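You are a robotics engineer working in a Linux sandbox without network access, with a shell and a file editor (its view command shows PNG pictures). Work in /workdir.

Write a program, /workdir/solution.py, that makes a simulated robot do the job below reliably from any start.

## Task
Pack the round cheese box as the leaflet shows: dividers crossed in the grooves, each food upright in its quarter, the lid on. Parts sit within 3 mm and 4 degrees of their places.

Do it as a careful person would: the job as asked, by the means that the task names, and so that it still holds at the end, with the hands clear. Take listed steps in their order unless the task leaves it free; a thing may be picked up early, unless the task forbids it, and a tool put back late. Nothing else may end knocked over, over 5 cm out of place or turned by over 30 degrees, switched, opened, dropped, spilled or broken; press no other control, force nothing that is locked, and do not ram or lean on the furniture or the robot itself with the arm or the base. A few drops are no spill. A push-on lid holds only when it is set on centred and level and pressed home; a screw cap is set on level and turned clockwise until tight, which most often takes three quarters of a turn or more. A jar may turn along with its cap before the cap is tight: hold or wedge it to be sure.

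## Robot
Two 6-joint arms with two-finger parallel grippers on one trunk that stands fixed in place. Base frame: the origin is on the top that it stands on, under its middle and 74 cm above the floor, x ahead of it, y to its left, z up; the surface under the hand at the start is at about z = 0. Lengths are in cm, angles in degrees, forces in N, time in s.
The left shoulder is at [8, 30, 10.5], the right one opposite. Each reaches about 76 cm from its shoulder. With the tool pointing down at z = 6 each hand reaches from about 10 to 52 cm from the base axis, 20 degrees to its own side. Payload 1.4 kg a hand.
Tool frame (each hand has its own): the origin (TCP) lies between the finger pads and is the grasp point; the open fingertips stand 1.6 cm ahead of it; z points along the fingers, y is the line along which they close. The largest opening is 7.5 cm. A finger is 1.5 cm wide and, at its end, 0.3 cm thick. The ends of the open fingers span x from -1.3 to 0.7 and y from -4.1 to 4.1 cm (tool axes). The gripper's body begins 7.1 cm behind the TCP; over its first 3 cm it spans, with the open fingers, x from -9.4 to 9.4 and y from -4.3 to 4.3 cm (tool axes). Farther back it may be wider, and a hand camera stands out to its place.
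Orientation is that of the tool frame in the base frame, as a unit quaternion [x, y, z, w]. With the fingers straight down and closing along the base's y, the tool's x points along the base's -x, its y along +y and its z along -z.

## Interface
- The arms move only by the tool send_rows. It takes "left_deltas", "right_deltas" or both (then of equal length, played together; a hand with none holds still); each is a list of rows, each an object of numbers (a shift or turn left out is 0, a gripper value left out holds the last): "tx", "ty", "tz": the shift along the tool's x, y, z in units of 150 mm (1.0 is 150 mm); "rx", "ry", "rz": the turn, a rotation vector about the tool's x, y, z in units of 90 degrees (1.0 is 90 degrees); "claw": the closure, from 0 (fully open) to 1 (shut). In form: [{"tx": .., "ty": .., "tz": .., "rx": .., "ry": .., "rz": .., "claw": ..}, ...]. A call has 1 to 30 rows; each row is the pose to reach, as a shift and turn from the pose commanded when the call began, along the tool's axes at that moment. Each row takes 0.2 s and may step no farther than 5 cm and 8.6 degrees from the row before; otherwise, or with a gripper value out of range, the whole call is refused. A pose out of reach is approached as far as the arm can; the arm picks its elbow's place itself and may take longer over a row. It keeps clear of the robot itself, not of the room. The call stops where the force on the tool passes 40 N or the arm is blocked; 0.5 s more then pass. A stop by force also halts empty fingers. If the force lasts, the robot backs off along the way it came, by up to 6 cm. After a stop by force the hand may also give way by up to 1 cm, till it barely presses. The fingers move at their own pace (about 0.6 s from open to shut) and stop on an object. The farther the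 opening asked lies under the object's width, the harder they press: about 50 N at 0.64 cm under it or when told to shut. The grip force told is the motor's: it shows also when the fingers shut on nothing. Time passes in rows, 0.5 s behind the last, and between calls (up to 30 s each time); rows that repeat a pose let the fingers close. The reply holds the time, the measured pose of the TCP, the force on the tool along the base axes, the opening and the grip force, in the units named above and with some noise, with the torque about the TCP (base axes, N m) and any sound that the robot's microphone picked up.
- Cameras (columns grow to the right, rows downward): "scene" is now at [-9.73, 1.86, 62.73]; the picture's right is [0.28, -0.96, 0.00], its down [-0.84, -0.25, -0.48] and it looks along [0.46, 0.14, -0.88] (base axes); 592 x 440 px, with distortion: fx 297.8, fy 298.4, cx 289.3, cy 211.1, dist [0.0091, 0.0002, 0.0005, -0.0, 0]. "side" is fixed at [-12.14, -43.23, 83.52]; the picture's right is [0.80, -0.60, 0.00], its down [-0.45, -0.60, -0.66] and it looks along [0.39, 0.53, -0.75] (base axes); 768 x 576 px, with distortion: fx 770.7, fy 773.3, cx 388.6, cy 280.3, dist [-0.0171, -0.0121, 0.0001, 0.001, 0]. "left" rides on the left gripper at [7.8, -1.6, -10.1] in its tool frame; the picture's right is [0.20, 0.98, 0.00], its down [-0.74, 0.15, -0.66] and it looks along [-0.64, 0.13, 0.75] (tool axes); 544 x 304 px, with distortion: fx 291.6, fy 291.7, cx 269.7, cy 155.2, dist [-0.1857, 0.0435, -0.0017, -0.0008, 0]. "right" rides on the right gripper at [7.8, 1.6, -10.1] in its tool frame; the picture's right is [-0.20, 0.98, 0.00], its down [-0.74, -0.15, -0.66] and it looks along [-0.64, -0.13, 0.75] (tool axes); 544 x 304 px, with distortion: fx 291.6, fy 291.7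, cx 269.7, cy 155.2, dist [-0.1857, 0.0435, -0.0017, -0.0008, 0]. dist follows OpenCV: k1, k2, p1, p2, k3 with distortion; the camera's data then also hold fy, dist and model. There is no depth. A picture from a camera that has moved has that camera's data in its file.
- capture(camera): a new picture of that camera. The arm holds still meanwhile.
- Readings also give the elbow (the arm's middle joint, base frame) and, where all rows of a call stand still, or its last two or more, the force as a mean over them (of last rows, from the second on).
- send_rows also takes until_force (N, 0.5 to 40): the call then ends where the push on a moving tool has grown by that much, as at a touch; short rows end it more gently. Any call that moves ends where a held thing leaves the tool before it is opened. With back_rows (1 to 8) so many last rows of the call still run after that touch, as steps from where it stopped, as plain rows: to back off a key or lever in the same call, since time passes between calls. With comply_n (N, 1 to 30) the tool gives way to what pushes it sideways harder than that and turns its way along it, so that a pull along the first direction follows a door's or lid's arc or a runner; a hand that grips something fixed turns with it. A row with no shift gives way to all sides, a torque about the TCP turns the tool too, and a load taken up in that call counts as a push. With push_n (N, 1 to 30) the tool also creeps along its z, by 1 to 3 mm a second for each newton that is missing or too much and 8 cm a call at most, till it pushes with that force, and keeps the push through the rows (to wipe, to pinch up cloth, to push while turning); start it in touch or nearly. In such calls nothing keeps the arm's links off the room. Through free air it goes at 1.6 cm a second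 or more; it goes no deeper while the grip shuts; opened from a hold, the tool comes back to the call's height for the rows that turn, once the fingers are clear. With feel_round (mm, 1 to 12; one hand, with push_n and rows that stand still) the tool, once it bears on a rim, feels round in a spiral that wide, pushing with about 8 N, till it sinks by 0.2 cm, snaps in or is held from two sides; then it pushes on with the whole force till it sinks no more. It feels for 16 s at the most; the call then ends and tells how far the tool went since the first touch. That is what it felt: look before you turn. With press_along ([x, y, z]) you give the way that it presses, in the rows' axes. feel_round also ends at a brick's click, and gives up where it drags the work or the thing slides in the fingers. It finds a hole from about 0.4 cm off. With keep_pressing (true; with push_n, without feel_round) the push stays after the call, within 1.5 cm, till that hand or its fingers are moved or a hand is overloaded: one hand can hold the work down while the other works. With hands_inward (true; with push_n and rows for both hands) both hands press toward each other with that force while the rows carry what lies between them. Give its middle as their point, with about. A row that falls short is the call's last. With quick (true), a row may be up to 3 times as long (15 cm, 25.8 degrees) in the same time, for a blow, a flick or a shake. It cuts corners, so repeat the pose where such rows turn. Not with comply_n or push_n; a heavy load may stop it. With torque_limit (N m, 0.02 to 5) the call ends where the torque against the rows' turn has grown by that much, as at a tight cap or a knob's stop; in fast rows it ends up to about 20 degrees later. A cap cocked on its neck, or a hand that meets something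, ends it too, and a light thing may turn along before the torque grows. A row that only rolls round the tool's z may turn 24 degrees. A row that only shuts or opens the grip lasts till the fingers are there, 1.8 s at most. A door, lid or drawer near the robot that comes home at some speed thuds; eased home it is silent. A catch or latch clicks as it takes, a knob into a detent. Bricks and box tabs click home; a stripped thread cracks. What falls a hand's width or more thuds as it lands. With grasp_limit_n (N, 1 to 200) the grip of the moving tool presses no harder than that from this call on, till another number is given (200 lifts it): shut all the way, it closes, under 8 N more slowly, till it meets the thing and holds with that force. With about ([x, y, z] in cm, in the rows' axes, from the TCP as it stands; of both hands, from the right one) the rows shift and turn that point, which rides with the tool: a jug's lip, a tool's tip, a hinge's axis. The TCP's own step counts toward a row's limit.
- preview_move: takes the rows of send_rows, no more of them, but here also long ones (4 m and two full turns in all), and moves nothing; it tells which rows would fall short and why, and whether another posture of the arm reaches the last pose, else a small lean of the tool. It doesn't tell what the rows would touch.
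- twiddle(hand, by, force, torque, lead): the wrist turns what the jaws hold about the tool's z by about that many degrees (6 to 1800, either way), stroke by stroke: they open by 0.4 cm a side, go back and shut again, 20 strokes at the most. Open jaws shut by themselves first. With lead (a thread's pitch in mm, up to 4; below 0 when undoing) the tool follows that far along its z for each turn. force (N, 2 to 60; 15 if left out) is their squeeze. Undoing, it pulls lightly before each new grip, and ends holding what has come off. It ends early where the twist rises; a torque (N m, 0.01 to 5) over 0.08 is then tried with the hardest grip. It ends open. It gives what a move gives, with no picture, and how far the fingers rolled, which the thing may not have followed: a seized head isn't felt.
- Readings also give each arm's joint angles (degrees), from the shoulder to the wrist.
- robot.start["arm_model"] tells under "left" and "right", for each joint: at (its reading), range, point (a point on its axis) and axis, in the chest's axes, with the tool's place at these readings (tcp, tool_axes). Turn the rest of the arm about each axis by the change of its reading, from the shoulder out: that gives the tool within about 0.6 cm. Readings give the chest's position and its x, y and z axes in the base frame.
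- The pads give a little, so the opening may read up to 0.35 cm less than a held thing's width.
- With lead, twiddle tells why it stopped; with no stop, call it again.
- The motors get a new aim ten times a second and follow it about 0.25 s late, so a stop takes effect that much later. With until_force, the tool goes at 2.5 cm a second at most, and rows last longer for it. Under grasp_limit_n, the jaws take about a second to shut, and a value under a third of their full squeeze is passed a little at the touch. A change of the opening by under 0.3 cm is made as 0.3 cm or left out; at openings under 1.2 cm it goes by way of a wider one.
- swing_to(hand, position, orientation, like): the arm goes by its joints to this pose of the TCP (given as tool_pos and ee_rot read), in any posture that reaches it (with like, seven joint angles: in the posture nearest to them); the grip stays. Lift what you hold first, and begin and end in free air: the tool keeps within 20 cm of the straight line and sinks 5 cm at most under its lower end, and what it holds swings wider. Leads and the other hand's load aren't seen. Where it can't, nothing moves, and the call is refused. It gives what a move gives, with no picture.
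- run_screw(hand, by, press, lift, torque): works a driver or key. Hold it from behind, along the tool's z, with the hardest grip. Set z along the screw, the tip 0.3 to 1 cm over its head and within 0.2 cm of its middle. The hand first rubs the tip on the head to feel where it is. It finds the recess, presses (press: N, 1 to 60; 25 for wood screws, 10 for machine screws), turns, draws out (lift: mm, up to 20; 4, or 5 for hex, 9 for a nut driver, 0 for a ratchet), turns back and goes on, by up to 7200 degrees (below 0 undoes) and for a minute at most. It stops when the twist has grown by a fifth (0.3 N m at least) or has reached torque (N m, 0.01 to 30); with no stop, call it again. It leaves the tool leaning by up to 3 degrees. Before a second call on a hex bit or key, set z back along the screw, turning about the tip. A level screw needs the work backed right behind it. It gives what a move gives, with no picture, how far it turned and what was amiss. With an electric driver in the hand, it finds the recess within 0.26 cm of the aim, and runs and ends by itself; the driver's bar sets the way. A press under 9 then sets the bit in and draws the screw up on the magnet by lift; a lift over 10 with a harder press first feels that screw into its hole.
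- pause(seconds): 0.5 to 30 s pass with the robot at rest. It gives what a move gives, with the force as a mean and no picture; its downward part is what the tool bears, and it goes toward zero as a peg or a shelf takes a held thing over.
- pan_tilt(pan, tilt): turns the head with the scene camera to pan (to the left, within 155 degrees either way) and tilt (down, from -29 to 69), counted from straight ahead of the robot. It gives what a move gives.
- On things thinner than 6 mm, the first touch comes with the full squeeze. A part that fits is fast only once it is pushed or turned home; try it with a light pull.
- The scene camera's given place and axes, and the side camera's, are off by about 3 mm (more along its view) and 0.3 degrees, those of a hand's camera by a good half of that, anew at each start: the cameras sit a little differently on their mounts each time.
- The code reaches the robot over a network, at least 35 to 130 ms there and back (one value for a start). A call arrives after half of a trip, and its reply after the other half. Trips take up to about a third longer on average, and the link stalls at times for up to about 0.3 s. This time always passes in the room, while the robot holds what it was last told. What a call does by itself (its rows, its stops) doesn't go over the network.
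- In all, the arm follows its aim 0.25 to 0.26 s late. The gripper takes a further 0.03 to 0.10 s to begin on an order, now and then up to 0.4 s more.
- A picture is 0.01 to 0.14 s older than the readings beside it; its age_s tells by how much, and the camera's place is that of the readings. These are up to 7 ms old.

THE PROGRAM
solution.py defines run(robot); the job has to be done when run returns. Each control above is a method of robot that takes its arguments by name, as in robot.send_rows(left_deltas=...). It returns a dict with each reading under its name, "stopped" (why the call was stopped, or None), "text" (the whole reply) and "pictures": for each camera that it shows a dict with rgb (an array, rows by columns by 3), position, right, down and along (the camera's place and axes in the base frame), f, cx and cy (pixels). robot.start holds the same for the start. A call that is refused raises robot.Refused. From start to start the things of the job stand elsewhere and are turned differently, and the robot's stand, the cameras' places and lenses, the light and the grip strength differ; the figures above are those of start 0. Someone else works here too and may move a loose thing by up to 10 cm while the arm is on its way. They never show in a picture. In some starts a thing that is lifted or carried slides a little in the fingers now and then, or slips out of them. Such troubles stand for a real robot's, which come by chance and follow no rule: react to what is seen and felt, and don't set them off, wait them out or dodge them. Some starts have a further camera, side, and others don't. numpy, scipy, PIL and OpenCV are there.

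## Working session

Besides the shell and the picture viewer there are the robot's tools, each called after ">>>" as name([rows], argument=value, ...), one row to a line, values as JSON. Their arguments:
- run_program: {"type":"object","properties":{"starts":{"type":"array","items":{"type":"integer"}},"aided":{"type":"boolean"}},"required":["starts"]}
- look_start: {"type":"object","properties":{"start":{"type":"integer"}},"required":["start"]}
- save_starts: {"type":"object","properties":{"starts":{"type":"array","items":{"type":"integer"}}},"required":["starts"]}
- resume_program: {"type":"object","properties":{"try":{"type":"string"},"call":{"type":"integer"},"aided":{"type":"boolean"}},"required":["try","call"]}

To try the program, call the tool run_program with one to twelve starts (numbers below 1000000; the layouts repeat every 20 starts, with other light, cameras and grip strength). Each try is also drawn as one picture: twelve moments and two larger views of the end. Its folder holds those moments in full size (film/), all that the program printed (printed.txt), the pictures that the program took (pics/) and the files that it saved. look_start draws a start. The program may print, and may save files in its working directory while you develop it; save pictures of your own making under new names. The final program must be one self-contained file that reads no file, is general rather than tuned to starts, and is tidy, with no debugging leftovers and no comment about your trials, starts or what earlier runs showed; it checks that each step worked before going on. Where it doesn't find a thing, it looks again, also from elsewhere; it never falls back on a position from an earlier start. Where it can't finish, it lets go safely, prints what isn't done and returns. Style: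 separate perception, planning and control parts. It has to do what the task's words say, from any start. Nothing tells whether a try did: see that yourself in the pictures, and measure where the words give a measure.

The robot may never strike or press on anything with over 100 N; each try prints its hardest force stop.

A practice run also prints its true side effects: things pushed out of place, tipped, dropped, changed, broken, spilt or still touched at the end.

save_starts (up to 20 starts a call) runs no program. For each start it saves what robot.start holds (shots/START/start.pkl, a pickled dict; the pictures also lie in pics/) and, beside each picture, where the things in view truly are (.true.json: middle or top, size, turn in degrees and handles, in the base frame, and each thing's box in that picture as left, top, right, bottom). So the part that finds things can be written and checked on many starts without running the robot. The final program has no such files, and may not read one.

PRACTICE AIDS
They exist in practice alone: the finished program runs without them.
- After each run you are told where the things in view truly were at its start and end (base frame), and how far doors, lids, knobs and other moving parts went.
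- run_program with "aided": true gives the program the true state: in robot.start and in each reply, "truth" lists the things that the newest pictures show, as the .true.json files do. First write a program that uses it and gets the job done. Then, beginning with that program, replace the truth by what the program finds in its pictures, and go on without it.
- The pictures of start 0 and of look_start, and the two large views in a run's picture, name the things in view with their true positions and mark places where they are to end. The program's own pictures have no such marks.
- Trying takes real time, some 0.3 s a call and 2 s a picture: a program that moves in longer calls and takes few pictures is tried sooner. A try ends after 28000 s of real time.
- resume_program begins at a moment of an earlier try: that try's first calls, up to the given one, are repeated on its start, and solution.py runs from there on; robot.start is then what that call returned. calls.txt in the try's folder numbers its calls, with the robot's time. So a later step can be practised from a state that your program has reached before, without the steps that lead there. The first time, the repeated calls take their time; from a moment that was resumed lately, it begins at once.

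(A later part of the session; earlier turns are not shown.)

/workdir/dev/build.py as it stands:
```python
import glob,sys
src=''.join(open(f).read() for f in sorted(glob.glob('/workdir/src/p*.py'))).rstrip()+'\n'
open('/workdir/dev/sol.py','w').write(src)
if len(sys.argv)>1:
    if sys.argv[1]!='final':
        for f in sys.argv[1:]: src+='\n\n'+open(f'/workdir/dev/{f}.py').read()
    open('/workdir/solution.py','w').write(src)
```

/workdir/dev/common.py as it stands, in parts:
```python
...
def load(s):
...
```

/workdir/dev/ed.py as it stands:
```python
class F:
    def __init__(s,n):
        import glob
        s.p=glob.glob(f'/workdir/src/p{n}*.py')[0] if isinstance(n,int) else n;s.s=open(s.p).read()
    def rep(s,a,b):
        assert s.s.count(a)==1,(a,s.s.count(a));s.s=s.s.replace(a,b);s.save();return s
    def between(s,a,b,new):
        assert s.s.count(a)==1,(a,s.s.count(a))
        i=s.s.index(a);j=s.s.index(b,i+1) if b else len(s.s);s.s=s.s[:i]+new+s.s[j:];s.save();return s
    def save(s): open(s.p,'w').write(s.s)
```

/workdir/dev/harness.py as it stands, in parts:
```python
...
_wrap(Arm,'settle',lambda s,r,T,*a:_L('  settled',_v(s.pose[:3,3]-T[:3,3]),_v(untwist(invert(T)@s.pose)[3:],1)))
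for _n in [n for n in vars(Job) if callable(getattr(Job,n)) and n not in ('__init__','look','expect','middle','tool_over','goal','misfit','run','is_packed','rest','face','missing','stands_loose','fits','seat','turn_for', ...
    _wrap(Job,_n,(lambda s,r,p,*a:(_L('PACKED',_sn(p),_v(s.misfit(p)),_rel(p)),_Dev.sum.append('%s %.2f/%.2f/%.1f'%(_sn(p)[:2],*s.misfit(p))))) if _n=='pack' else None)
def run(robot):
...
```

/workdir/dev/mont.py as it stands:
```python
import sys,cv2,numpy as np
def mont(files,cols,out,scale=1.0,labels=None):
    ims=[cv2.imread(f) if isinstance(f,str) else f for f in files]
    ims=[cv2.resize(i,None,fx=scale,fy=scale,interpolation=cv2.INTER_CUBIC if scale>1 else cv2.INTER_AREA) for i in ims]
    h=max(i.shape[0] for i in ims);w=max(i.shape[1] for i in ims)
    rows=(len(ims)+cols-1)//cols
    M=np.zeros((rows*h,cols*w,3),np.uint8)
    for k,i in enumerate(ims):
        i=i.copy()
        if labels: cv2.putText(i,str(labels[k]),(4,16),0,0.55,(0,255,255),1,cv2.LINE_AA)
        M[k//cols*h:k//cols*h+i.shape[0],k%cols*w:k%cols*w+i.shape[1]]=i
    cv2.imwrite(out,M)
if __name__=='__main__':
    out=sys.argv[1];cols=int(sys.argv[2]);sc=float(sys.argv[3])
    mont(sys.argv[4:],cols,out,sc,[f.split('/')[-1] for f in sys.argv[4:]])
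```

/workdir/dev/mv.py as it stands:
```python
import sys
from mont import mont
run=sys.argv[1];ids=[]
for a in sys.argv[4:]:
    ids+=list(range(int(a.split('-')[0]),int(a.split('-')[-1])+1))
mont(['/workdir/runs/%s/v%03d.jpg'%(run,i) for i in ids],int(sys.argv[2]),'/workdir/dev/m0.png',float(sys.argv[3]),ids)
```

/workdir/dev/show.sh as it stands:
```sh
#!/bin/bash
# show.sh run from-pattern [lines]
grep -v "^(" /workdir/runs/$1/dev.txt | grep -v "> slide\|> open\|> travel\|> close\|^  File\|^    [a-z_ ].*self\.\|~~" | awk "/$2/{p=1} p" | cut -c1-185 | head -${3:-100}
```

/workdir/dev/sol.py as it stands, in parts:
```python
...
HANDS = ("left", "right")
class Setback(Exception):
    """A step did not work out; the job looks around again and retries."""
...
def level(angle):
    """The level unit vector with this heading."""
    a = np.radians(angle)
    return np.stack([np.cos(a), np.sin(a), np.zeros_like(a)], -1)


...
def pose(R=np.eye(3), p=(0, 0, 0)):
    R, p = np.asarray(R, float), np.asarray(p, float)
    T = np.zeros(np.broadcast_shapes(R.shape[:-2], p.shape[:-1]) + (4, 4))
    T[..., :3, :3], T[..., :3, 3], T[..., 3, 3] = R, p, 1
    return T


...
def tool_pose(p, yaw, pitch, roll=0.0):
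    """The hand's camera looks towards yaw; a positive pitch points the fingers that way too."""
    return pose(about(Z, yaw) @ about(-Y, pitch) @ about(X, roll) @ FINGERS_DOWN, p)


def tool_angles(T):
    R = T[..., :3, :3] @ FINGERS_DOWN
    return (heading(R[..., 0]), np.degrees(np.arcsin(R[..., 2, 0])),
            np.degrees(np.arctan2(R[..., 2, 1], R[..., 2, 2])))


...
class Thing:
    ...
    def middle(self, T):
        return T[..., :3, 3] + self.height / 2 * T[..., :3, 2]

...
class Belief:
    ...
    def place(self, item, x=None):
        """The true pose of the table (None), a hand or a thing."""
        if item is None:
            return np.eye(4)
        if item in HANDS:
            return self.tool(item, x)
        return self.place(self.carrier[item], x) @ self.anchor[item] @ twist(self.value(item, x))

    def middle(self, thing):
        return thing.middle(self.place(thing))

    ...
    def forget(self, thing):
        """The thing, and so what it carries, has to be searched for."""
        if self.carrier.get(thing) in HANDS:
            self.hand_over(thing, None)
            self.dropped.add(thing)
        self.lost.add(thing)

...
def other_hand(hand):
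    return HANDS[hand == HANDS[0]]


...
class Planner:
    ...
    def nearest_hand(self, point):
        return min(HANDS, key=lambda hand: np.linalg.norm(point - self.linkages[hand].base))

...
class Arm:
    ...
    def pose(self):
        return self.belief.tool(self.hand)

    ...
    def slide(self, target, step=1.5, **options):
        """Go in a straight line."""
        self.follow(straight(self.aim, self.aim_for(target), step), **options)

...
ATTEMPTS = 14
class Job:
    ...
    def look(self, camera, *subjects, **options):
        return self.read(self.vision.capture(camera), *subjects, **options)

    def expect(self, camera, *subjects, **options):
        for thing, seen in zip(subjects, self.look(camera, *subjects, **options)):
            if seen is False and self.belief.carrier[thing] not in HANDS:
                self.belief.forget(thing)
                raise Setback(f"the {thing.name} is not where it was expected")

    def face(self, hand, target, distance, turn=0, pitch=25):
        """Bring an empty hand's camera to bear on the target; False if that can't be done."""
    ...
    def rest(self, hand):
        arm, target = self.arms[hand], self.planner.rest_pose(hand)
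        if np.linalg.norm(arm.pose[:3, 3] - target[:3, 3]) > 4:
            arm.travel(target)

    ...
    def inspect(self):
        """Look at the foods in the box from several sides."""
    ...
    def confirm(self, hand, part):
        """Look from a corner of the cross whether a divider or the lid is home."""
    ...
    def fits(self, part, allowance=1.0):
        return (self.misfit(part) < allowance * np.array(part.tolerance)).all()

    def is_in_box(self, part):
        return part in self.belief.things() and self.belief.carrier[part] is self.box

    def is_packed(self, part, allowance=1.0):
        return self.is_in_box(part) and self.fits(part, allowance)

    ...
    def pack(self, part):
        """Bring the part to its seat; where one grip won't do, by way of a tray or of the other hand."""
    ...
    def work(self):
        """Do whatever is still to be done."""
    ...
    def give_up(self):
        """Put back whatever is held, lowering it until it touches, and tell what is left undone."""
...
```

```bash
cd /workdir/dev; cat > edit13.py <<'EOF'
from ed import F
f=F(5)
f.rep('''        self.inspected = False

''','''
''')
f.between('''    def inspect(self):''','''    def confirm(self''','''    def inspect(self):
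        """Look at the foods in the box from several sides."""
        hand = self.planner.nearest_hand(self.belief.middle(self.box))
        foods = unseen = [food for food in self.foods if self.is_in_box(food)]
        self.rest(other_hand(hand))
        for turn in (70, 0, -70):
            if self.face(hand, self.belief.middle(self.box) + Z, 21, turn, 5):
                box_seen, *seen = self.look(hand, self.box, *foods)
                if box_seen is False:
                    raise Setback("the box is not where it was expected")
                unseen = [food for food, sight in zip(foods, seen) if food in unseen and not sight]
        for food in unseen:
            self.belief.forget(food)
        if unseen:
            raise Setback("not in its quarter: " + ", ".join(food.name for food in unseen))

''')
f.rep('''    # ---- the whole job
''','''    def pack_food(self, food):
        """Pack the food, and once more if it is then seen to be off its place."""
        for allowance in (0.7, 0.8, 1.0):
            self.pack(food)
            self.inspect()
            if self.fits(food, allowance):
                return
        raise Setback(f"the {food.name} is off its place")

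    # ---- the whole job

    def next_part(self):
        """The part in hand, or else the first that isn't packed; None when all are."""
        held = [part for part in self.parts if self.belief.carrier[part] in HANDS]
        return next(iter(held or [part for part in self.parts if not self.is_packed(part)]), None)
''')
f.between('''        for part in self.dividers + self.foods:
            if not (self.is''','''        for hand in HANDS:
            self.rest(hand)
        self.expect("scene", self.lid)''','''        while part := self.next_part():
            if part in self.foods:
                self.pack_food(part)
            else:
                self.pack(part)
            self.planner.variety = 0
''')
f.between('''    def run(self):
        for arm''','''def run(robot)''','''    def run(self):
        with suppress(Setback):
            for arm in self.arms.values():
                yaw = tool_angles(arm.pose)[0]
                arm.slide(tool_pose(arm.pose[:3, 3] - 14 * level(yaw) + 2 * Z, yaw, 10), 3)
        for _ in range(ATTEMPTS):
            try:
                self.work()
                return
            except (Setback, np.linalg.LinAlgError) as setback:
                print(f"Setback: {setback}")
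                self.planner.variety += 0.3
        self.give_up()


''')
F(2).rep('''        yield
        vars(self).update(saved)
''','''        try:
            yield
        finally:
            vars(self).update(saved)
''')
F(3).rep('''        x, y, z, yaw, pitch, roll = random.uniform((20, -12, 11, -110, -20, -100), (44, 12, 24, 110, 70, 100), (count, 6)).T
        spots = np.c_[x, y, z]
''','''        spots = random.uniform((20, -12, 11), (44, 12, 24), (count, 3))
        yaw, pitch, roll = random.uniform((-110, -20, -100), (110, 70, 100), (count, 3)).T
''')
EOF
python edit13.py; sed -i "s/'find','leeway'/'find','next_part','leeway'/" harness.py; python build.py harness; cat dbg.py | head -20; python - <<'EOF'
import common,numpy as np
np.set_printoptions(precision=1,suppress=True,linewidth=200)
R=[]
for s in range(20):
    d,th=common.load(s)
    b=th['round cheese box'];r=[*b['centre'][:2],b['yaw']]
    for n in ('picnic tray','lid tray','picnic cheese box leaflet'):
        x=th[n];r+=[x['centre'][0]-b['centre'][0],x['centre'][1]-b['centre'][1],x['yaw']]
    R.append(r);print(s,np.array(r),d['left_tool_pos'],d['right_tool_pos'])
print(np.min(R,0),np.max(R,0))
EOF
```

```text
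import cv2,numpy as np
TN={'box':'round cheese box','divider with its notch up':'notched divider A','divider with its notch down':'notched divider B','cheddar':'waxed cheddar truckle','crackers':'cracker stack','goat cheese':'herb goat cheese','jar':'fig chutney jar','lid':'round box lid','leaflet':'picnic cheese box leaflet'}
def truth(o):
    th={}
    for x in o['truth']['things'] if isinstance(o['truth'],dict) else o['truth']:
        n=x['name']
        if n=='notched divider': n+=' A' if x['tilt']<90 else ' B'
        th[n]=x
    return th
def drawfit(im,v,search,T,col,sc=1):
    e=search.model(T)[0];q=v.project(T,e[:,:3]);q=q[v.shows(q)]
    for a in q: cv2.circle(im,tuple(np.round((a+.5)*sc-.5).astype(int)),1 if sc>2 else 0,col,-1)
0 [ 28.3  14.6 -62.    0.5 -26.2 -90.    1.   27.9 -91.   28.5   0.  -93. ] [39.46, 29.67, 11.76] [39.63, -29.68, 12.21]
1 [ 31.4   9.9 -83.    1.2 -26.3 -74.    3.3  27.1 -89.   30.    0.9 -93. ] [39.42, 29.63, 11.7] [39.69, -29.69, 12.15]
2 [ 27.7  15.6 -87.    1.1 -28.2 -89.    0.9  24.9 -93.   27.1  -2.5 -91. ] [39.63, 29.62, 11.05] [39.8, -29.65, 12.12]
3 [ 30.7  10.2 -94.    2.3 -27.2 -91.    2.4  24.6 -88.   29.1   1.4 -90. ] [39.55, 29.67, 11.65] [39.68, -29.64, 12.19]
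4 [ 27.4  16.6 -97.    0.1 -28.5 -93.    0.6  25.2 -89.   28.5  -2.3 -92. ] [39.63, 29.67, 11.71] [39.68, -29.68, 12.19]
5 [  33.3    9.4 -100.     0.2  -24.4  -85.     0.    26.8  -95.    28.6    0.8  -91. ] [39.69, 29.73, 11.66] [39.79, -29.64, 12.16]
6 [ 30.4   9.6 -90.    2.8 -25.9 -90.    2.7  24.7 -84.   30.2   0.5 -93. ] [39.79, 29.63, 11.94] [39.65, -29.63, 12.22]
7 [  27.7   30.7 -101.    -0.2  -24.1  -92.     1.3   24.   -86.    27.    -2.8  -91. ] [39.42, 29.65, 11.73] [39.84, -29.66, 12.17]
8 [  30.8   10.   -81.     2.   -27.5  -92.     2.5   26.3 -100.    29.6    0.6  -87. ] [39.63, 29.68, 11.6] [39.8, -29.64, 12.13]
9 [ 31.6  11.7 -99.    1.8 -29.3 -99.    2.3  23.3 -89.   27.5  -1.7 -90. ] [39.59, 29.66, 11.76] [39.69, -29.7, 12.22]
10 [ 30.4  10.7 -68.    2.7 -27.  -97.    3.9  26.1 -93.   30.5  -1.  -88. ] [39.71, 29.68, 11.72] [39.79, -29.66, 12.18]
11 [ 27.5  17.1 -94.    0.8 -28.3 -88.    0.5  22.8 -87.   27.8  -1.  -86. ] [39.85, 29.72, 11.66] [39.7, -29.67, 12.23]
12 [ 23.2  29.5 -85.    1.1 -26.8 -88.   -0.1  27.  -84.   25.9   0.5 -90. ] [38.77, 22.11, 11.91] [39.77, -29.66, 12.17]
13 [  22.2   20.4  -84.     0.5  -26.1 -105.     1.9   26.   -87.    28.3   -0.3  -92. ] [39.64, 29.66, 12.84] [39.79, -29.69, 12.81]
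14 [ 28.1  14.9 -97.    2.  -25.4 -90.    0.1  24.9 -87.   28.9  -1.3 -88. ] [39.62, 29.67, 11.72] [39.7, -29.65, 12.23]
15 [  33.4   11.7 -100.     0.4  -26.3  -90.     0.    24.9  -95.    27.3   -1.2  -86. ] [39.66, 29.69, 12.16] [39.63, -29.64, 12.21]
16 [ 31.2  10.3 -85.    1.9 -25.1 -90.    3.9  25.2 -90.   28.7  -0.6 -90. ] [39.75, 29.68, 11.22] [39.62, -29.63, 12.2]
17 [ 31.   10.8 -88.    3.  -27.9 -94.    2.7  23.5 -96.   30.   -2.  -94. ] [39.81, 29.71, 12.37] [39.79, -29.66, 12.19]
18 [  27.3   20.9 -101.     0.9  -25.5  -89.     1.6   26.4  -88.    27.9   -1.1  -90. ] [39.75, 29.65, 11.27] [39.67, -29.67, 12.21]
19 [ 25.5  29.5 -95.    3.5 -22.8 -91.    3.   25.8 -98.   31.6   1.9 -88. ] [39.68, 29.67, 11.67] [39.71, -29.68, 12.19]
[  22.2    9.4 -101.    -0.2  -29.3 -105.    -0.1   22.8 -100.    25.9   -2.8  -94. ] [ 33.4  30.7 -62.    3.5 -22.8 -74.    3.9  27.9 -84.   31.6   1.9 -86. ]
```

>>> run_program(starts=[170,171,172,173,174,175,176,177,178,179,180,181], aided=true)

```text
start 170: the program ran to its end; ended at 496 s after 237 calls; force stops 0; side effects: none; picture: runs/024_start170/film.png
truly, at the start (base frame, cm): round cheese box middle [30.4, 10.7, 2.8], turned -68.0 degrees; notched divider middle [39.8, -17.1, 2.6], turned -97.0 degrees; notched divider middle [44.2, -17.7, 2.6], turned -97.0 degrees; waxed cheddar truckle middle [23.1, -20.1, 2.3], turned -97.0 degrees; cracker stack middle [24.3, -10.2, 2.5], turned -97.0 degrees; herb goat cheese middle [31.7, -21.2, 2.2], turned -97.0 degrees; fig chutney jar middle [32.9, -11.3, 2.6], turned -97.0 degrees; round box lid middle [34.3, 36.8, 2.4], turned -93.0 degrees; lid tray middle [34.3, 36.8, 0.6], turned -93.0 degrees; picnic tray middle [33.1, -16.3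, 1.0], turned -97.0 degrees; picnic cheese box leaflet middle [60.9, 9.7, 13.3], turned -88.0 degrees
truly, at the end (base frame, cm): round cheese box middle [30.4, 10.8, 2.8], turned -68.0 degrees; notched divider middle [30.4, 10.9, 2.7], turned -68.0 degrees; notched divider middle [30.5, 10.9, 2.7], turned -158.0 degrees; waxed cheddar truckle middle [34.6, 8.9, 2.4], turned -79.0 degrees; cracker stack middle [32.2, 15.0, 2.6], turned -146.0 degrees; herb goat cheese middle [26.3, 12.6, 2.3], turned -9.0 degrees; fig chutney jar middle [28.6, 6.6, 2.7], turned -67.0 degrees; round box lid middle [30.4, 10.9, 6.4], turned -147.0 degrees; picnic tray middle [33.1, -16.3, 1.0], turned -97.0 degrees; green napkin middle [22.9, 79.6, 2.0], its own corners [[13.5, 75.9, 0.1], [18.8, 86.7, 0.1], [20.7, 83.2, 2.9], [32.3, 69.1, 0.1]], 25% lying open
A 0.00/0.00/0.0 B 0.00/0.00/0.0 ch 0.02/0.00/0.0 cr 0.08/0.01/0.0 go 0.13/0.00/0.0 ja 0.03/0.00/0.0 li 0.24/0.02/0.3 t496 cpu70 pics85 calls237

start 171: the program ran to its end; ended at 562 s after 266 calls; force stops 0; side effects: none; picture: runs/024_start171/film.png
truly, at the start (base frame, cm): round cheese box middle [27.5, 17.1, 2.8], turned -94.0 degrees; notched divider middle [35.0, -10.9, 2.6], turned -88.0 degrees; notched divider middle [39.5, -10.7, 2.6], turned -88.0 degrees; waxed cheddar truckle middle [19.0, -16.6, 2.3], turned -88.0 degrees; cracker stack middle [18.6, -6.6, 2.5], turned -88.0 degrees; herb goat cheese middle [27.7, -16.2, 2.2], turned -88.0 degrees; fig chutney jar middle [27.3, -6.2, 2.6], turned -88.0 degrees; round box lid middle [28.0, 39.9, 2.4], turned -87.0 degrees; lid tray middle [28.0, 39.9, 0.6], turned -87.0 degrees; picnic cheese box leaflet middle [55.3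, 16.1, 13.3], turned -86.0 degrees; picnic tray middle [28.3, -11.2, 1.0], turned -88.0 degrees
truly, at the end (base frame, cm): round cheese box middle [27.7, 17.0, 2.8], turned -95.0 degrees; notched divider middle [27.7, 17.1, 2.7], turned -95.0 degrees; notched divider middle [27.7, 17.0, 2.7], turned -5.0 degrees; waxed cheddar truckle middle [30.6, 13.6, 2.4], turned -64.0 degrees; cracker stack middle [31.1, 19.9, 2.6], turned 17.0 degrees; herb goat cheese middle [24.7, 20.3, 2.3], turned -38.0 degrees; fig chutney jar middle [24.3, 14.0, 2.7], turned -95.0 degrees; round box lid middle [27.8, 17.0, 6.4], turned -141.0 degrees; green napkin middle [17.9, 84.6, 2.0], its own corners [[8.5, 80.9, 0.1], [13.8, 91.7, 0.1], [15.7, 88.2, 2.9], [27.3, 74.1, 0.1]], 25% lying open; picnic tray middle [28.3, -11.2, 1.0], turned -88.0 degrees
A 0.00/-0.00/0.0 B 0.00/-0.00/0.0 ch 0.20/-0.00/0.0 ch 0.12/0.00/0.0 cr 0.11/0.00/0.0 go 0.01/0.00/0.0 ja 0.11/0.00/0.0 li 0.19/0.00/0.5 t562 cpu81 pics95 calls266

start 172: the program ran to its end; ended at 558 s after 308 calls; force stops 0; side effects: none; picture: runs/024_start172/film.png
truly, at the start (base frame, cm): round cheese box middle [23.2, 29.5, 2.8], turned -85.0 degrees; notched divider middle [31.0, 2.9, 2.6], turned -88.0 degrees; notched divider middle [35.5, 3.1, 2.6], turned -88.0 degrees; waxed cheddar truckle middle [15.0, -2.7, 2.3], turned -88.0 degrees; cracker stack middle [14.6, 7.3, 2.5], turned -88.0 degrees; herb goat cheese middle [23.7, -2.4, 2.2], turned -88.0 degrees; fig chutney jar middle [23.3, 7.6, 2.6], turned -88.0 degrees; round box lid middle [23.1, 56.5, 2.4], turned -84.0 degrees; picnic cheese box leaflet middle [49.1, 30.0, 13.3], turned -90.0 degrees; picnic tray middle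 [24.3, 2.7, 1.0], turned -88.0 degrees; lid tray middle [23.1, 56.5, 0.6], turned -84.0 degrees
truly, at the end (base frame, cm): round cheese box middle [23.0, 29.5, 2.8], turned -85.0 degrees; notched divider middle [23.0, 29.5, 2.7], turned -85.0 degrees; notched divider middle [23.0, 29.5, 2.7], turned 5.0 degrees; waxed cheddar truckle middle [26.5, 26.6, 2.4], turned -53.0 degrees; cracker stack middle [25.9, 33.0, 2.6], turned 27.0 degrees; herb goat cheese middle [19.5, 32.4, 2.3], turned -66.0 degrees; fig chutney jar middle [20.2, 26.0, 2.7], turned 15.0 degrees; round box lid middle [23.1, 29.6, 6.4], turned -122.0 degrees; lid tray middle [23.1, 56.5, 0.6], turned -84.0 degrees; green napkin middle [12.9, 99.6, 2.0], its own corners [[3.5, 95.9, 0.1], [8.8, 106.7, 0.1], [10.7, 103.2, 2.9], [22.3, 89.1, 0.1]], 25% lying open; picnic tray middle [24.3, 2.7, 1.0], turned -88.0 degrees
Setback: the divider with its notch up is not home
Setback: the divider with its notch up is not home
Setback: the divider with its notch up is not home
A 0.00/0.00/0.0 B 0.00/-0.00/0.0 ch 0.16/0.00/0.0 cr 0.05/0.00/0.0 go 0.08/0.00/0.0 ja 0.15/0.01/0.0 li 0.16/0.01/0.3 t558 cpu80 pics130 calls308

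start 173: the program ran to its end; ended at 521 s after 257 calls; force stops 0; side effects: none; picture: runs/024_start173/film.png
truly, at the start (base frame, cm): round cheese box middle [22.2, 20.4, 2.8], turned -84.0 degrees; notched divider middle [29.2, -7.4, 2.6], turned -105.0 degrees; notched divider middle [33.6, -8.5, 2.6], turned -105.0 degrees; waxed cheddar truckle middle [12.3, -8.1, 2.3], turned -105.0 degrees; cracker stack middle [14.8, 1.6, 2.5], turned -105.0 degrees; herb goat cheese middle [20.7, -10.3, 2.2], turned -105.0 degrees; fig chutney jar middle [23.2, -0.6, 2.6], turned -105.0 degrees; round box lid middle [24.1, 46.4, 2.4], turned -87.0 degrees; picnic cheese box leaflet middle [50.5, 20.1, 13.3], turned -92.0 degrees; lid tray middle [24.1, 46.4, 0.6], turned -87.0 degrees; picnic tray middle [22.7, -5.7, 1.0], turned -105.0 degrees
truly, at the end (base frame, cm): round cheese box middle [22.2, 20.4, 2.8], turned -84.0 degrees; notched divider middle [22.2, 20.4, 2.7], turned -85.0 degrees; notched divider middle [22.3, 20.3, 2.7], turned 5.0 degrees; waxed cheddar truckle middle [25.7, 17.5, 2.4], turned -54.0 degrees; cracker stack middle [25.1, 23.8, 2.6], turned 20.0 degrees; herb goat cheese middle [18.7, 23.1, 2.3], turned -71.0 degrees; fig chutney jar middle [19.4, 16.8, 2.7], turned -111.0 degrees; round box lid middle [22.3, 20.3, 6.4], turned -149.0 degrees; green napkin middle [12.9, 89.6, 2.0], its own corners [[3.5, 85.9, 0.1], [8.8, 96.7, 0.1], [10.7, 93.2, 2.9], [22.3, 79.1, 0.1]], 25% lying open; lid tray middle [24.1, 46.4, 0.6], turned -87.0 degrees; picnic tray middle [22.7, -5.7, 1.0], turned -105.0 degrees
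A 0.00/0.00/0.0 B 0.00/-0.00/0.0 ch 0.23/-0.00/0.0 ch 0.09/0.00/0.0 cr 0.03/0.00/0.0 go 0.04/0.00/0.0 ja 0.12/0.00/0.0 li 0.08/0.07/0.6 t521 cpu77 pics95 calls257

start 174: the program ran to its end; ended at 645 s after 283 calls; force stops 0; side effects: none; picture: runs/024_start174/film.png
truly, at the start (base frame, cm): round cheese box middle [28.1, 14.9, 2.8], turned -97.0 degrees; notched divider middle [36.8, -10.5, 2.6], turned -90.0 degrees; notched divider middle [41.3, -10.5, 2.6], turned -90.0 degrees; waxed cheddar truckle middle [20.6, -15.5, 2.3], turned -90.0 degrees; cracker stack middle [20.6, -5.5, 2.5], turned -90.0 degrees; herb goat cheese middle [29.3, -15.5, 2.2], turned -90.0 degrees; fig chutney jar middle [29.3, -5.5, 2.6], turned -90.0 degrees; round box lid middle [28.2, 39.8, 2.4], turned -87.0 degrees; lid tray middle [28.2, 39.8, 0.6], turned -87.0 degrees; picnic cheese box leaflet middle [57.0, 13.6, 13.3], turned -88.0 degrees; picnic tray middle [30.1, -10.5, 1.0], turned -90.0 degrees
truly, at the end (base frame, cm): round cheese box middle [28.1, 14.8, 2.8], turned -97.0 degrees; notched divider middle [28.2, 14.8, 2.7], turned -97.0 degrees; notched divider middle [28.2, 14.8, 2.7], turned -7.0 degrees; waxed cheddar truckle middle [31.0, 11.3, 2.4], turned -73.0 degrees; cracker stack middle [31.7, 17.6, 2.6], turned 11.0 degrees; herb goat cheese middle [25.3, 18.5, 2.3], turned -69.0 degrees; fig chutney jar middle [24.7, 11.9, 2.7], turned -100.0 degrees; round box lid middle [28.2, 14.8, 6.4], turned -146.0 degrees; green napkin middle [17.9, 84.6, 2.0], its own corners [[8.5, 80.9, 0.1], [13.8, 91.7, 0.1], [15.7, 88.2, 2.9], [27.3, 74.1, 0.1]], 25% lying open; picnic tray middle [30.1, -10.5, 1.0], turned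 -90.0 degrees
Setback: the left hand was stopped: stopped in row 9 (left hand): the held thing left the tool; the commanded pose is now the measured one
Setback: the goat cheese is not where it was expected
Setback: the left hand was stopped: stopped in row 6 (left hand): the held thing left the tool; the commanded pose is now the measured one
A 0.00/-0.00/0.0 B 0.00/-0.00/0.0 ch 0.11/0.00/0.0 cr 0.04/0.00/0.0 go 0.07/0.00/0.0 ja 0.12/0.01/0.0 li 0.09/0.00/0.3 t644 cpu97 pics111 calls283

start 175: the program ran to its end; ended at 621 s after 307 calls; force stops 0; side effects: none; picture: runs/024_start175/film.png
truly, at the start (base frame, cm): round cheese box middle [33.4, 11.7, 2.8], turned -100.0 degrees; notched divider middle [40.5, -14.5, 2.6], turned -90.0 degrees; notched divider middle [45.0, -14.5, 2.6], turned -90.0 degrees; waxed cheddar truckle middle [24.3, -19.6, 2.3], turned -90.0 degrees; cracker stack middle [24.3, -9.6, 2.5], turned -90.0 degrees; herb goat cheese middle [33.0, -19.6, 2.2], turned -90.0 degrees; fig chutney jar middle [33.0, -9.6, 2.6], turned -90.0 degrees; round box lid middle [33.4, 36.6, 2.4], turned -95.0 degrees; lid tray middle [33.4, 36.6, 0.6], turned -95.0 degrees; picnic tray middle [33.8, -14.6, 1.0], turned -90.0 degrees; picnic cheese box leaflet middle [60.7, 10.5, 13.3], turned -86.0 degrees
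truly, at the end (base frame, cm): round cheese box middle [33.2, 11.9, 2.8], turned -101.0 degrees; notched divider middle [33.2, 11.9, 2.7], turned -101.0 degrees; notched divider middle [33.1, 11.9, 2.7], turned -11.0 degrees; waxed cheddar truckle middle [35.6, 8.1, 2.4], turned -22.0 degrees; cracker stack middle [37.0, 14.5, 2.6], turned 8.0 degrees; herb goat cheese middle [30.6, 15.5, 2.3], turned -44.0 degrees; fig chutney jar middle [29.4, 9.4, 2.7], turned -92.0 degrees; round box lid middle [33.3, 11.8, 6.4], turned -146.0 degrees; green napkin middle [22.9, 79.6, 2.0], its own corners [[13.5, 75.9, 0.1], [18.8, 86.7, 0.1], [20.7, 83.2, 2.9], [32.3, 69.1, 0.1]], 25% lying open; picnic tray middle [33.8, -14.6, 1.0], turned -90.0 degrees
A 0.00/0.00/0.0 B 0.00/0.00/0.0 ch 0.10/-0.00/0.0 cr 0.09/0.00/0.0 go 0.05/0.00/0.0 ja 0.12/0.01/0.0 li 0.06/-0.00/0.5 t620 cpu80 pics105 calls307

start 176: the program ran to its end; ended at 526 s after 263 calls; force stops 0; side effects: none; picture: runs/024_start176/film.png
truly, at the start (base frame, cm): round cheese box middle [31.2, 10.3, 2.8], turned -85.0 degrees; notched divider middle [39.8, -14.9, 2.6], turned -90.0 degrees; notched divider middle [44.3, -14.9, 2.6], turned -90.0 degrees; waxed cheddar truckle middle [23.6, -19.8, 2.3], turned -90.0 degrees; cracker stack middle [23.7, -9.8, 2.5], turned -90.0 degrees; herb goat cheese middle [32.3, -19.8, 2.2], turned -90.0 degrees; fig chutney jar middle [32.4, -9.8, 2.6], turned -90.0 degrees; round box lid middle [35.1, 35.5, 2.4], turned -90.0 degrees; lid tray middle [35.1, 35.5, 0.6], turned -90.0 degrees; picnic tray middle [33.1, -14.8, 1.0], turned -90.0 degrees; picnic cheese box leaflet middle [59.9, 9.7, 13.3], turned -90.0 degrees
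truly, at the end (base frame, cm): round cheese box middle [31.2, 10.3, 2.8], turned -85.0 degrees; notched divider middle [31.2, 10.3, 2.7], turned -85.0 degrees; notched divider middle [31.1, 10.3, 2.7], turned -175.0 degrees; waxed cheddar truckle middle [34.7, 7.5, 2.4], turned -57.0 degrees; cracker stack middle [34.2, 13.9, 2.6], turned 24.0 degrees; herb goat cheese middle [27.7, 13.2, 2.3], turned -64.0 degrees; fig chutney jar middle [28.2, 6.9, 2.7], turned -78.0 degrees; round box lid middle [31.1, 10.4, 6.4], turned -143.0 degrees; green napkin middle [22.9, 79.6, 2.0], its own corners [[13.5, 75.9, 0.1], [18.8, 86.7, 0.1], [20.7, 83.2, 2.9], [32.3, 69.1, 0.1]], 25% lying open; picnic tray middle [33.1, -14.8, 1.0], turned -90.0 degrees
A 0.00/0.00/0.0 B 0.00/0.00/0.0 ch 0.16/-0.00/0.0 ch 0.17/0.00/0.0 cr 0.03/0.01/0.0 go 0.17/0.01/0.0 ja 0.10/0.01/0.0 li 0.19/0.09/0.4 t526 cpu78 pics95 calls263

start 177: the program ran to its end; ended at 574 s after 268 calls; force stops 0; side effects: none; picture: runs/024_start177/film.png
truly, at the start (base frame, cm): round cheese box middle [31.0, 10.8, 2.8], turned -88.0 degrees; notched divider middle [40.7, -17.6, 2.6], turned -94.0 degrees; notched divider middle [45.2, -17.8, 2.6], turned -94.0 degrees; waxed cheddar truckle middle [24.2, -21.5, 2.3], turned -94.0 degrees; cracker stack middle [24.9, -11.5, 2.5], turned -94.0 degrees; herb goat cheese middle [32.9, -22.1, 2.2], turned -94.0 degrees; fig chutney jar middle [33.5, -12.1, 2.6], turned -94.0 degrees; round box lid middle [33.7, 34.3, 2.4], turned -96.0 degrees; lid tray middle [33.7, 34.3, 0.6], turned -96.0 degrees; picnic tray middle [34.0, -17.1, 1.0], turned -94.0 degrees; picnic cheese box leaflet middle [61.0, 8.8, 13.3], turned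 -94.0 degrees
truly, at the end (base frame, cm): round cheese box middle [31.0, 10.8, 2.8], turned -88.0 degrees; notched divider middle [31.1, 10.9, 2.7], turned -88.0 degrees; notched divider middle [31.1, 10.9, 2.7], turned -178.0 degrees; waxed cheddar truckle middle [34.3, 7.7, 2.4], turned -86.0 degrees; cracker stack middle [34.1, 14.1, 2.6], turned 20.0 degrees; herb goat cheese middle [27.7, 14.0, 2.3], turned -62.0 degrees; fig chutney jar middle [28.0, 7.6, 2.7], turned 27.0 degrees; round box lid middle [31.1, 10.8, 6.4], turned -138.0 degrees; picnic tray middle [34.0, -17.1, 1.0], turned -94.0 degrees; green napkin middle [22.9, 79.6, 2.0], its own corners [[13.5, 75.9, 0.1], [18.8, 86.7, 0.1], [20.7, 83.2, 2.9], [32.3, 69.1, 0.1]], 25% lying open
Setback: the fingers did not get hold of the goat cheese
A 0.00/0.00/0.0 B 0.00/0.00/0.0 ch 0.04/0.00/0.0 cr 0.11/0.00/0.0 go 0.14/0.01/0.0 ja 0.11/0.00/0.0 li 0.06/0.04/0.2 t574 cpu83 pics98 calls268

start 178: the program ran to its end; ended at 435 s after 238 calls; force stops 0; side effects: none; picture: runs/024_start178/film.png
truly, at the start (base frame, cm): round cheese box middle [27.3, 20.9, 2.8], turned -101.0 degrees; notched divider middle [34.9, -4.4, 2.6], turned -89.0 degrees; notched divider middle [39.4, -4.3, 2.6], turned -89.0 degrees; waxed cheddar truckle middle [18.8, -9.8, 2.3], turned -89.0 degrees; cracker stack middle [18.6, 0.2, 2.5], turned -89.0 degrees; herb goat cheese middle [27.5, -9.6, 2.2], turned -89.0 degrees; fig chutney jar middle [27.3, 0.4, 2.6], turned -89.0 degrees; round box lid middle [28.9, 47.3, 2.4], turned -88.0 degrees; picnic cheese box leaflet middle [55.2, 19.8, 13.3], turned -90.0 degrees; lid tray middle [28.9, 47.3, 0.6], turned -88.0 degrees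; picnic tray middle [28.2, -4.6, 1.0], turned -89.0 degrees
truly, at the end (base frame, cm): round cheese box middle [27.3, 20.9, 2.8], turned -101.0 degrees; notched divider middle [27.2, 20.9, 2.7], turned -101.0 degrees; notched divider middle [27.2, 20.9, 2.7], turned -11.0 degrees; waxed cheddar truckle middle [29.8, 17.1, 2.4], turned -77.0 degrees; cracker stack middle [31.0, 23.3, 2.6], turned 10.0 degrees; herb goat cheese middle [24.7, 24.8, 2.3], turned -82.0 degrees; fig chutney jar middle [23.5, 18.3, 2.7], turned 3.0 degrees; round box lid middle [27.3, 20.9, 6.4], turned -148.0 degrees; green napkin middle [17.9, 89.6, 2.0], its own corners [[8.5, 85.9, 0.1], [13.8, 96.7, 0.1], [15.7, 93.2, 2.9], [27.3, 79.1, 0.1]], 25% lying open; picnic tray middle [28.2, -4.6, 1.0], turned -89.0 degrees; lid tray middle [28.9, 47.3, 0.6], turned -88.0 degrees
A 0.00/-0.00/0.0 B 0.00/0.00/0.0 ch 0.20/-0.00/0.0 ch 0.09/0.00/0.0 cr 0.07/0.00/0.0 go 0.03/0.00/0.0 ja 0.12/0.00/0.0 li 0.17/-0.02/0.5 t435 cpu75 pics96 calls238

start 179: the program ran to its end; ended at 833 s after 352 calls; force stops 0; side effects: none; picture: runs/024_start179/film.png
truly, at the start (base frame, cm): round cheese box middle [25.5, 29.5, 2.8], turned -95.0 degrees; notched divider middle [35.7, 6.5, 2.6], turned -91.0 degrees; notched divider middle [40.1, 6.4, 2.6], turned -91.0 degrees; waxed cheddar truckle middle [19.3, 1.9, 2.3], turned -91.0 degrees; cracker stack middle [19.6, 11.9, 2.5], turned -91.0 degrees; herb goat cheese middle [28.0, 1.7, 2.2], turned -91.0 degrees; fig chutney jar middle [28.3, 11.7, 2.6], turned -91.0 degrees; round box lid middle [28.5, 55.3, 2.4], turned -98.0 degrees; picnic cheese box leaflet middle [57.1, 31.4, 13.3], turned -88.0 degrees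; picnic tray middle [29.0, 6.7, 1.0], turned -91.0 degrees; lid tray middle [28.5, 55.3, 0.6], turned -98.0 degrees
truly, at the end (base frame, cm): round cheese box middle [25.5, 29.5, 2.8], turned -95.0 degrees; notched divider middle [25.4, 29.4, 2.7], turned 85.0 degrees; notched divider middle [25.4, 29.4, 2.7], turned -5.0 degrees; waxed cheddar truckle middle [28.3, 25.9, 2.4], turned -81.0 degrees; cracker stack middle [28.9, 32.3, 2.6], turned -2.0 degrees; herb goat cheese middle [31.9, 3.6, 2.5], turned -65.0 degrees; fig chutney jar middle [28.3, 11.7, 2.6], turned -91.0 degrees; round box lid middle [28.5, 55.3, 2.4], turned -98.0 degrees; lid tray middle [28.5, 55.3, 0.6], turned -98.0 degrees; green napkin middle [17.9, 99.6, 2.0], its own corners [[8.5, 95.9, 0.1], [13.8, 106.7, 0.1], [15.7, 103.2, 2.9], [27.3, 89.1, 0.1]], 25% lying open
Setback: the left hand was stopped: stopped in row 9 (left hand): the held thing left the tool; the commanded pose is now the measured one
Setback: the goat cheese is not where it seemed to be
Setback: no hand could get at the goat cheese
Setback: the goat cheese is not where it seemed to be
Setback: the goat cheese is not where it was expected
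Setback: the goat cheese is not where it was expected
Setback: the goat cheese is not where it was expected
Setback: the goat cheese is not where it seemed to be
Setback: the goat cheese is not where it seemed to be
Setback: the goat cheese is not where it seemed to be
Setback: the goat cheese is not where it seemed to be
Setback: the goat cheese is not where it was expected
Setback: the goat cheese is not where it was expected
Setback: the goat cheese is not where it seemed to be
Not done: goat cheese, jar, lid
A 0.00/-0.00/0.0 B 0.00/-0.00/0.0 ch 0.08/0.00/0.0 cr 0.04/0.00/0.0 t833 cpu138 pics150 calls352

start 180: the program ran to its end; ended at 498 s after 242 calls; force stops 0; side effects: none; picture: runs/024_start180/film.png
truly, at the start (base frame, cm): round cheese box middle [28.3, 14.6, 2.8], turned -62.0 degrees; notched divider middle [35.5, -11.7, 2.6], turned -90.0 degrees; notched divider middle [40.0, -11.7, 2.6], turned -90.0 degrees; waxed cheddar truckle middle [19.3, -16.6, 2.3], turned -90.0 degrees; cracker stack middle [19.3, -6.6, 2.5], turned -90.0 degrees; herb goat cheese middle [28.0, -16.6, 2.2], turned -90.0 degrees; fig chutney jar middle [28.0, -6.6, 2.6], turned -90.0 degrees; round box lid middle [29.3, 42.5, 2.4], turned -91.0 degrees; lid tray middle [29.3, 42.5, 0.6], turned -91.0 degrees; picnic cheese box leaflet middle [56.8, 14.6, 13.3], turned -93.0 degrees; picnic tray middle [28.8, -11.6, 1.0], turned -90.0 degrees
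truly, at the end (base frame, cm): round cheese box middle [28.3, 14.6, 2.8], turned -62.0 degrees; notched divider middle [28.3, 14.7, 2.7], turned -62.0 degrees; notched divider middle [28.3, 14.6, 2.7], turned -152.0 degrees; waxed cheddar truckle middle [32.5, 13.4, 2.4], turned -36.0 degrees; cracker stack middle [29.7, 19.1, 2.6], turned -129.0 degrees; herb goat cheese middle [23.9, 16.1, 2.3], turned -42.0 degrees; fig chutney jar middle [27.0, 10.3, 2.7], turned -58.0 degrees; round box lid middle [28.2, 14.7, 6.4], turned -154.0 degrees; green napkin middle [17.9, 84.6, 2.0], its own corners [[8.5, 80.9, 0.1], [13.8, 91.7, 0.1], [15.7, 88.2, 2.9], [27.3, 74.1, 0.1]], 25% lying open; picnic tray middle [28.8, -11.6, 1.0], turned -90.0 degrees
Setback: the right hand was stopped: stopped in row 8 (right hand): the held thing left the tool; the commanded pose is now the measured one
A 0.00/0.00/0.0 B 0.00/0.00/0.0 ch 0.18/-0.00/0.0 cr 0.05/0.00/0.0 go 0.07/0.01/0.0 ja 0.13/0.00/0.0 li 0.16/0.06/0.3 t498 cpu81 pics94 calls242

start 181: the program ran to its end; ended at 599 s after 295 calls; force stops 0; side effects: none; picture: runs/024_start181/film.png
truly, at the start (base frame, cm): round cheese box middle [31.4, 9.9, 2.8], turned -83.0 degrees; notched divider middle [39.0, -14.5, 2.6], turned -74.0 degrees; notched divider middle [43.3, -13.3, 2.6], turned -74.0 degrees; waxed cheddar truckle middle [24.9, -23.9, 2.3], turned -74.0 degrees; cracker stack middle [22.1, -14.3, 2.5], turned -74.0 degrees; herb goat cheese middle [33.2, -21.4, 2.2], turned -74.0 degrees; fig chutney jar middle [30.4, -11.8, 2.6], turned -74.0 degrees; round box lid middle [34.7, 37.0, 2.4], turned -89.0 degrees; lid tray middle [34.7, 37.0, 0.6], turned -89.0 degrees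; picnic tray middle [32.6, -16.4, 1.0], turned -74.0 degrees; picnic cheese box leaflet middle [61.4, 10.8, 13.3], turned -93.0 degrees
truly, at the end (base frame, cm): round cheese box middle [31.4, 10.0, 2.8], turned -83.0 degrees; notched divider middle [31.4, 10.0, 2.7], turned -83.0 degrees; notched divider middle [31.5, 10.0, 2.7], turned 7.0 degrees; waxed cheddar truckle middle [35.0, 7.2, 2.4], turned -59.0 degrees; cracker stack middle [34.2, 13.6, 2.6], turned -17.0 degrees; herb goat cheese middle [27.8, 12.8, 2.3], turned -1.0 degrees; fig chutney jar middle [28.6, 6.4, 2.7], turned -56.0 degrees; round box lid middle [31.4, 10.0, 6.4], turned -144.0 degrees; picnic tray middle [32.6, -16.4, 1.0], turned -74.0 degrees; green napkin middle [22.9, 79.6, 2.0], its own corners [[13.5, 75.9, 0.1], [18.8, 86.7, 0.1], [20.7, 83.2, 2.9], [32.3, 69.1, 0.1]], 25% lying open
A 0.00/-0.00/0.0 B 0.00/-0.00/0.0 ch 0.08/0.00/0.0 cr 0.06/0.00/0.0 go 0.09/0.01/0.0 ja 0.24/0.01/0.0 ja 0.06/0.01/0.0 li 0.17/0.04/0.3 t599 cpu85 pics100 calls295
```

```bash
cd /workdir/dev; ./show.sh 024_start179 "pack goat" 130 | grep -v "#[0-9]* t[0-9]* [lr] [0-9]* rows" | cut -c1-170
```

```text
  > pack goat
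   > pick goat
    > take goat left [-0.95 0.00 3.70]y0.0 p20.0 r0.0  4.898652877709563
     PIC 57 left #142
       obs goat ok n69 q0.62 c0.76 off [0.05 -0.18 0.02] [-0.2 -0.1 -0.0] est [27.43 5.20 2.20] tilt0.1 err [-0.02 0.13 -0.03] tilt0
     PIC 58 left #144
       obs goat ok n69 q0.68 c0.60 off [0.07 -0.03 0.04] [-0.1 0.0 0.0] est [27.43 5.21 2.20] tilt0.1 err [-0.01 0.13 -0.03] tilt0
     > settle [27.44 2.67 6.31]y-54.8 p20.1 r-0.1 0.20000000000000007
       settled [-0.01 -0.02 -0.10] [0.1 -0.2 0.2]
     > settle [27.44 2.67 4.10]y-54.8 p20.1 r-0.1 0.13
       settled [0.10 0.04 0.17] [0.1 -0.2 -0.1]
    SETBACK the left hand was stopped: stopped in row 9 (left hand): the held thing left the tool; the commanded pose is now the measured one
> work
 > withdraw
 > survey
  PIC 59 scene #151
    obs goat ok n70 q0.71 c0.75 off [-0.25 0.20 -0.76] [5.6 2.4 0.0] est [25.59 9.28 2.71] tilt40.9 err [0.40 0.50 0.19] tilt91
    obs goat ok n70 q0.71 c0.75 off [-0.25 0.20 -0.76] [5.6 2.4 0.0] est [25.59 9.28 2.71] tilt40.9 err [0.40 0.50 0.19] tilt91
    LOCATE goat [32.21 3.36 2.67][-0.49 0.43 0.76] est [25.59 9.28 2.71] tilt40.9 err [0.40 0.50 0.19] tilt91
 > pack_food goat
  > pack goat
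   > pick goat
    > examine goat
     PIC 60 scene #152
     PIC 61 left #155
     PIC 62 left #158
       obs lid FAIL n217 q0.37 c0.77 off [0.15 -0.14 -0.04] [-0.0 0.1 -0.1] est [-25.91 0.53 2.42] tilt0.1 err [0.06 -0.06 0.04] tilt0
     PIC 63 left #160
     PIC 64 left #162
       obs goat FAIL n70 q0.45 c0.84 off [0.09 -0.16 -0.33] [-1.1 -1.1 -0.0] est [25.20 9.00 2.16] tilt8.3 err [0.01 0.22 -0.37] tilt91
       LOCATE goat False False
     SETBACK the goat cheese is not where it seemed to be
> work
 > withdraw
 > survey
  PIC 65 scene #165
    obs goat ok n70 q0.64 c0.90 off [-0.15 -0.00 -0.65] [-1.0 1.6 0.0] est [13.60 14.61 2.98] tilt123.1 err [-11.60 5.83 0.46] tilt91
    obs goat ok n70 q0.64 c0.90 off [-0.15 -0.00 -0.65] [-1.0 1.6 0.0] est [13.60 14.61 2.98] tilt123.1 err [-11.60 5.83 0.46] tilt91
    LOCATE goat [38.62 14.85 2.94][0.75 0.38 -0.55] est [13.60 14.61 2.98] tilt123.1 err [-11.60 5.83 0.46] tilt91
 > pack_food goat
  > pack goat
   > pick goat
    > examine goat
     PIC 66 scene #166
     PIC 67 left #169
     PIC 68 left #172
       obs lid FAIL n320 q0.42 c0.86 off [0.16 -0.12 0.03] [0.1 0.2 -0.1] est [-25.92 0.53 2.42] tilt0.1 err [0.05 -0.06 0.04] tilt0
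     PIC 69 left #174
     PIC 70 left #176
       obs goat ok n35 q0.54 cnan off [-0.01 -0.09 -0.16] [-10.9 0.7 0.0] est [11.67 23.29 3.51] tilt45.5 err [-13.52 14.51 0.98] tilt91
       obs goat ok n35 q0.54 cnan off [-0.01 -0.09 -0.16] [-10.9 0.7 0.0] est [11.67 23.29 3.51] tilt45.5 err [-13.52 14.51 0.98] tilt91
       LOCATE goat [47.47 15.96 3.46][0.71 0.02 0.70] est [11.67 23.29 3.51] tilt45.5 err [-13.52 14.51 0.98] tilt91
     PIC 71 left #178
       obs goat FAIL n70 q0.34 c0.64 off [0.06 -0.51 -0.30] [0.9 -1.4 -0.1] est [11.67 23.29 3.51] tilt45.5 err [-13.52 14.51 0.98] tilt91
       obs goat ok n47 q0.74 c0.40 off [-2.95 -2.46 -3.98] [0.4 -0.9 0.2] est [12.33 18.44 2.92] tilt44.2 err [-12.86 9.67 0.39] tilt91
    SETBACK no hand could get at the goat cheese
> work
 > withdraw
 > survey
  PIC 72 scene #181
    obs goat FAIL n71 q0.74 c0.20 off [-3.15 -3.46 0.80] [-0.9 0.9 0.0] est [12.33 18.44 2.92] tilt44.2 err [-12.86 9.66 0.39] tilt91
    obs goat ok n70 q0.69 c0.70 off [0.55 -0.66 0.89] [2.9 1.2 0.0] est [13.77 14.11 3.43] tilt111.3 err [-11.43 5.34 0.90] tilt91
    obs goat ok n70 q0.69 c0.70 off [0.55 -0.66 0.89] [2.9 1.2 0.0] est [13.77 14.11 3.43] tilt111.3 err [-11.43 5.34 0.90] tilt91
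    LOCATE goat [38.14 14.75 3.39][0.75 0.55 -0.36] est [13.77 14.11 3.43] tilt111.3 err [-11.43 5.34 0.90] tilt91
 > pack_food goat
  > pack goat
   > pick goat
    > examine goat
     PIC 73 scene #182
     PIC 74 left #185
     PIC 75 left #187
       obs lid FAIL n349 q0.42 c0.84 off [0.15 -0.18 0.01] [0.0 0.1 -0.0] est [-25.92 0.53 2.42] tilt0.0 err [0.05 -0.06 0.04] tilt0
     PIC 76 left #189
     PIC 77 left #191
       obs goat FAIL n70 q0.40 c0.09 off [-0.96 -0.05 0.63] [-1.4 -8.0 -0.1] est [13.38 14.71 3.02] tilt132.4 err [-11.82 5.94 0.49] tilt91
       LOCATE goat False False
     SETBACK the goat cheese is not where it seemed to be
> work
 > withdraw
 > survey
  PIC 78 scene #194
    obs goat ok n71 q0.59 c0.82 off [0.33 -0.13 0.26] [2.0 1.0 0.0] est [25.28 15.88 2.26] tilt117.7 err [0.09 7.11 -0.27] tilt91
    obs goat ok n71 q0.59 c0.82 off [0.33 -0.13 0.26] [2.0 1.0 0.0] est [25.28 15.88 2.26] tilt117.7 err [0.09 7.11 -0.27] tilt91
    LOCATE goat [38.85 3.10 2.20][0.84 -0.27 -0.47] est [25.28 15.88 2.26] tilt117.7 err [0.09 7.11 -0.27] tilt91
 > pack_food goat
  > pack goat
   > pick goat
    > examine goat
     PIC 79 scene #195
     PIC 80 left #198
     PIC 81 left #200
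       obs lid FAIL n80 q0.39 c1.00 off [0.16 -0.03 -0.00] [-0.0 0.1 -0.1] est [-25.92 0.53 2.42] tilt0.0 err [0.05 -0.06 0.04] tilt0
     PIC 82 left #202
```

```bash
cd /workdir/dev; python mv.py 024_start179 2 0.85 59 61 62 63 64 65
```

```text
(no output)
```

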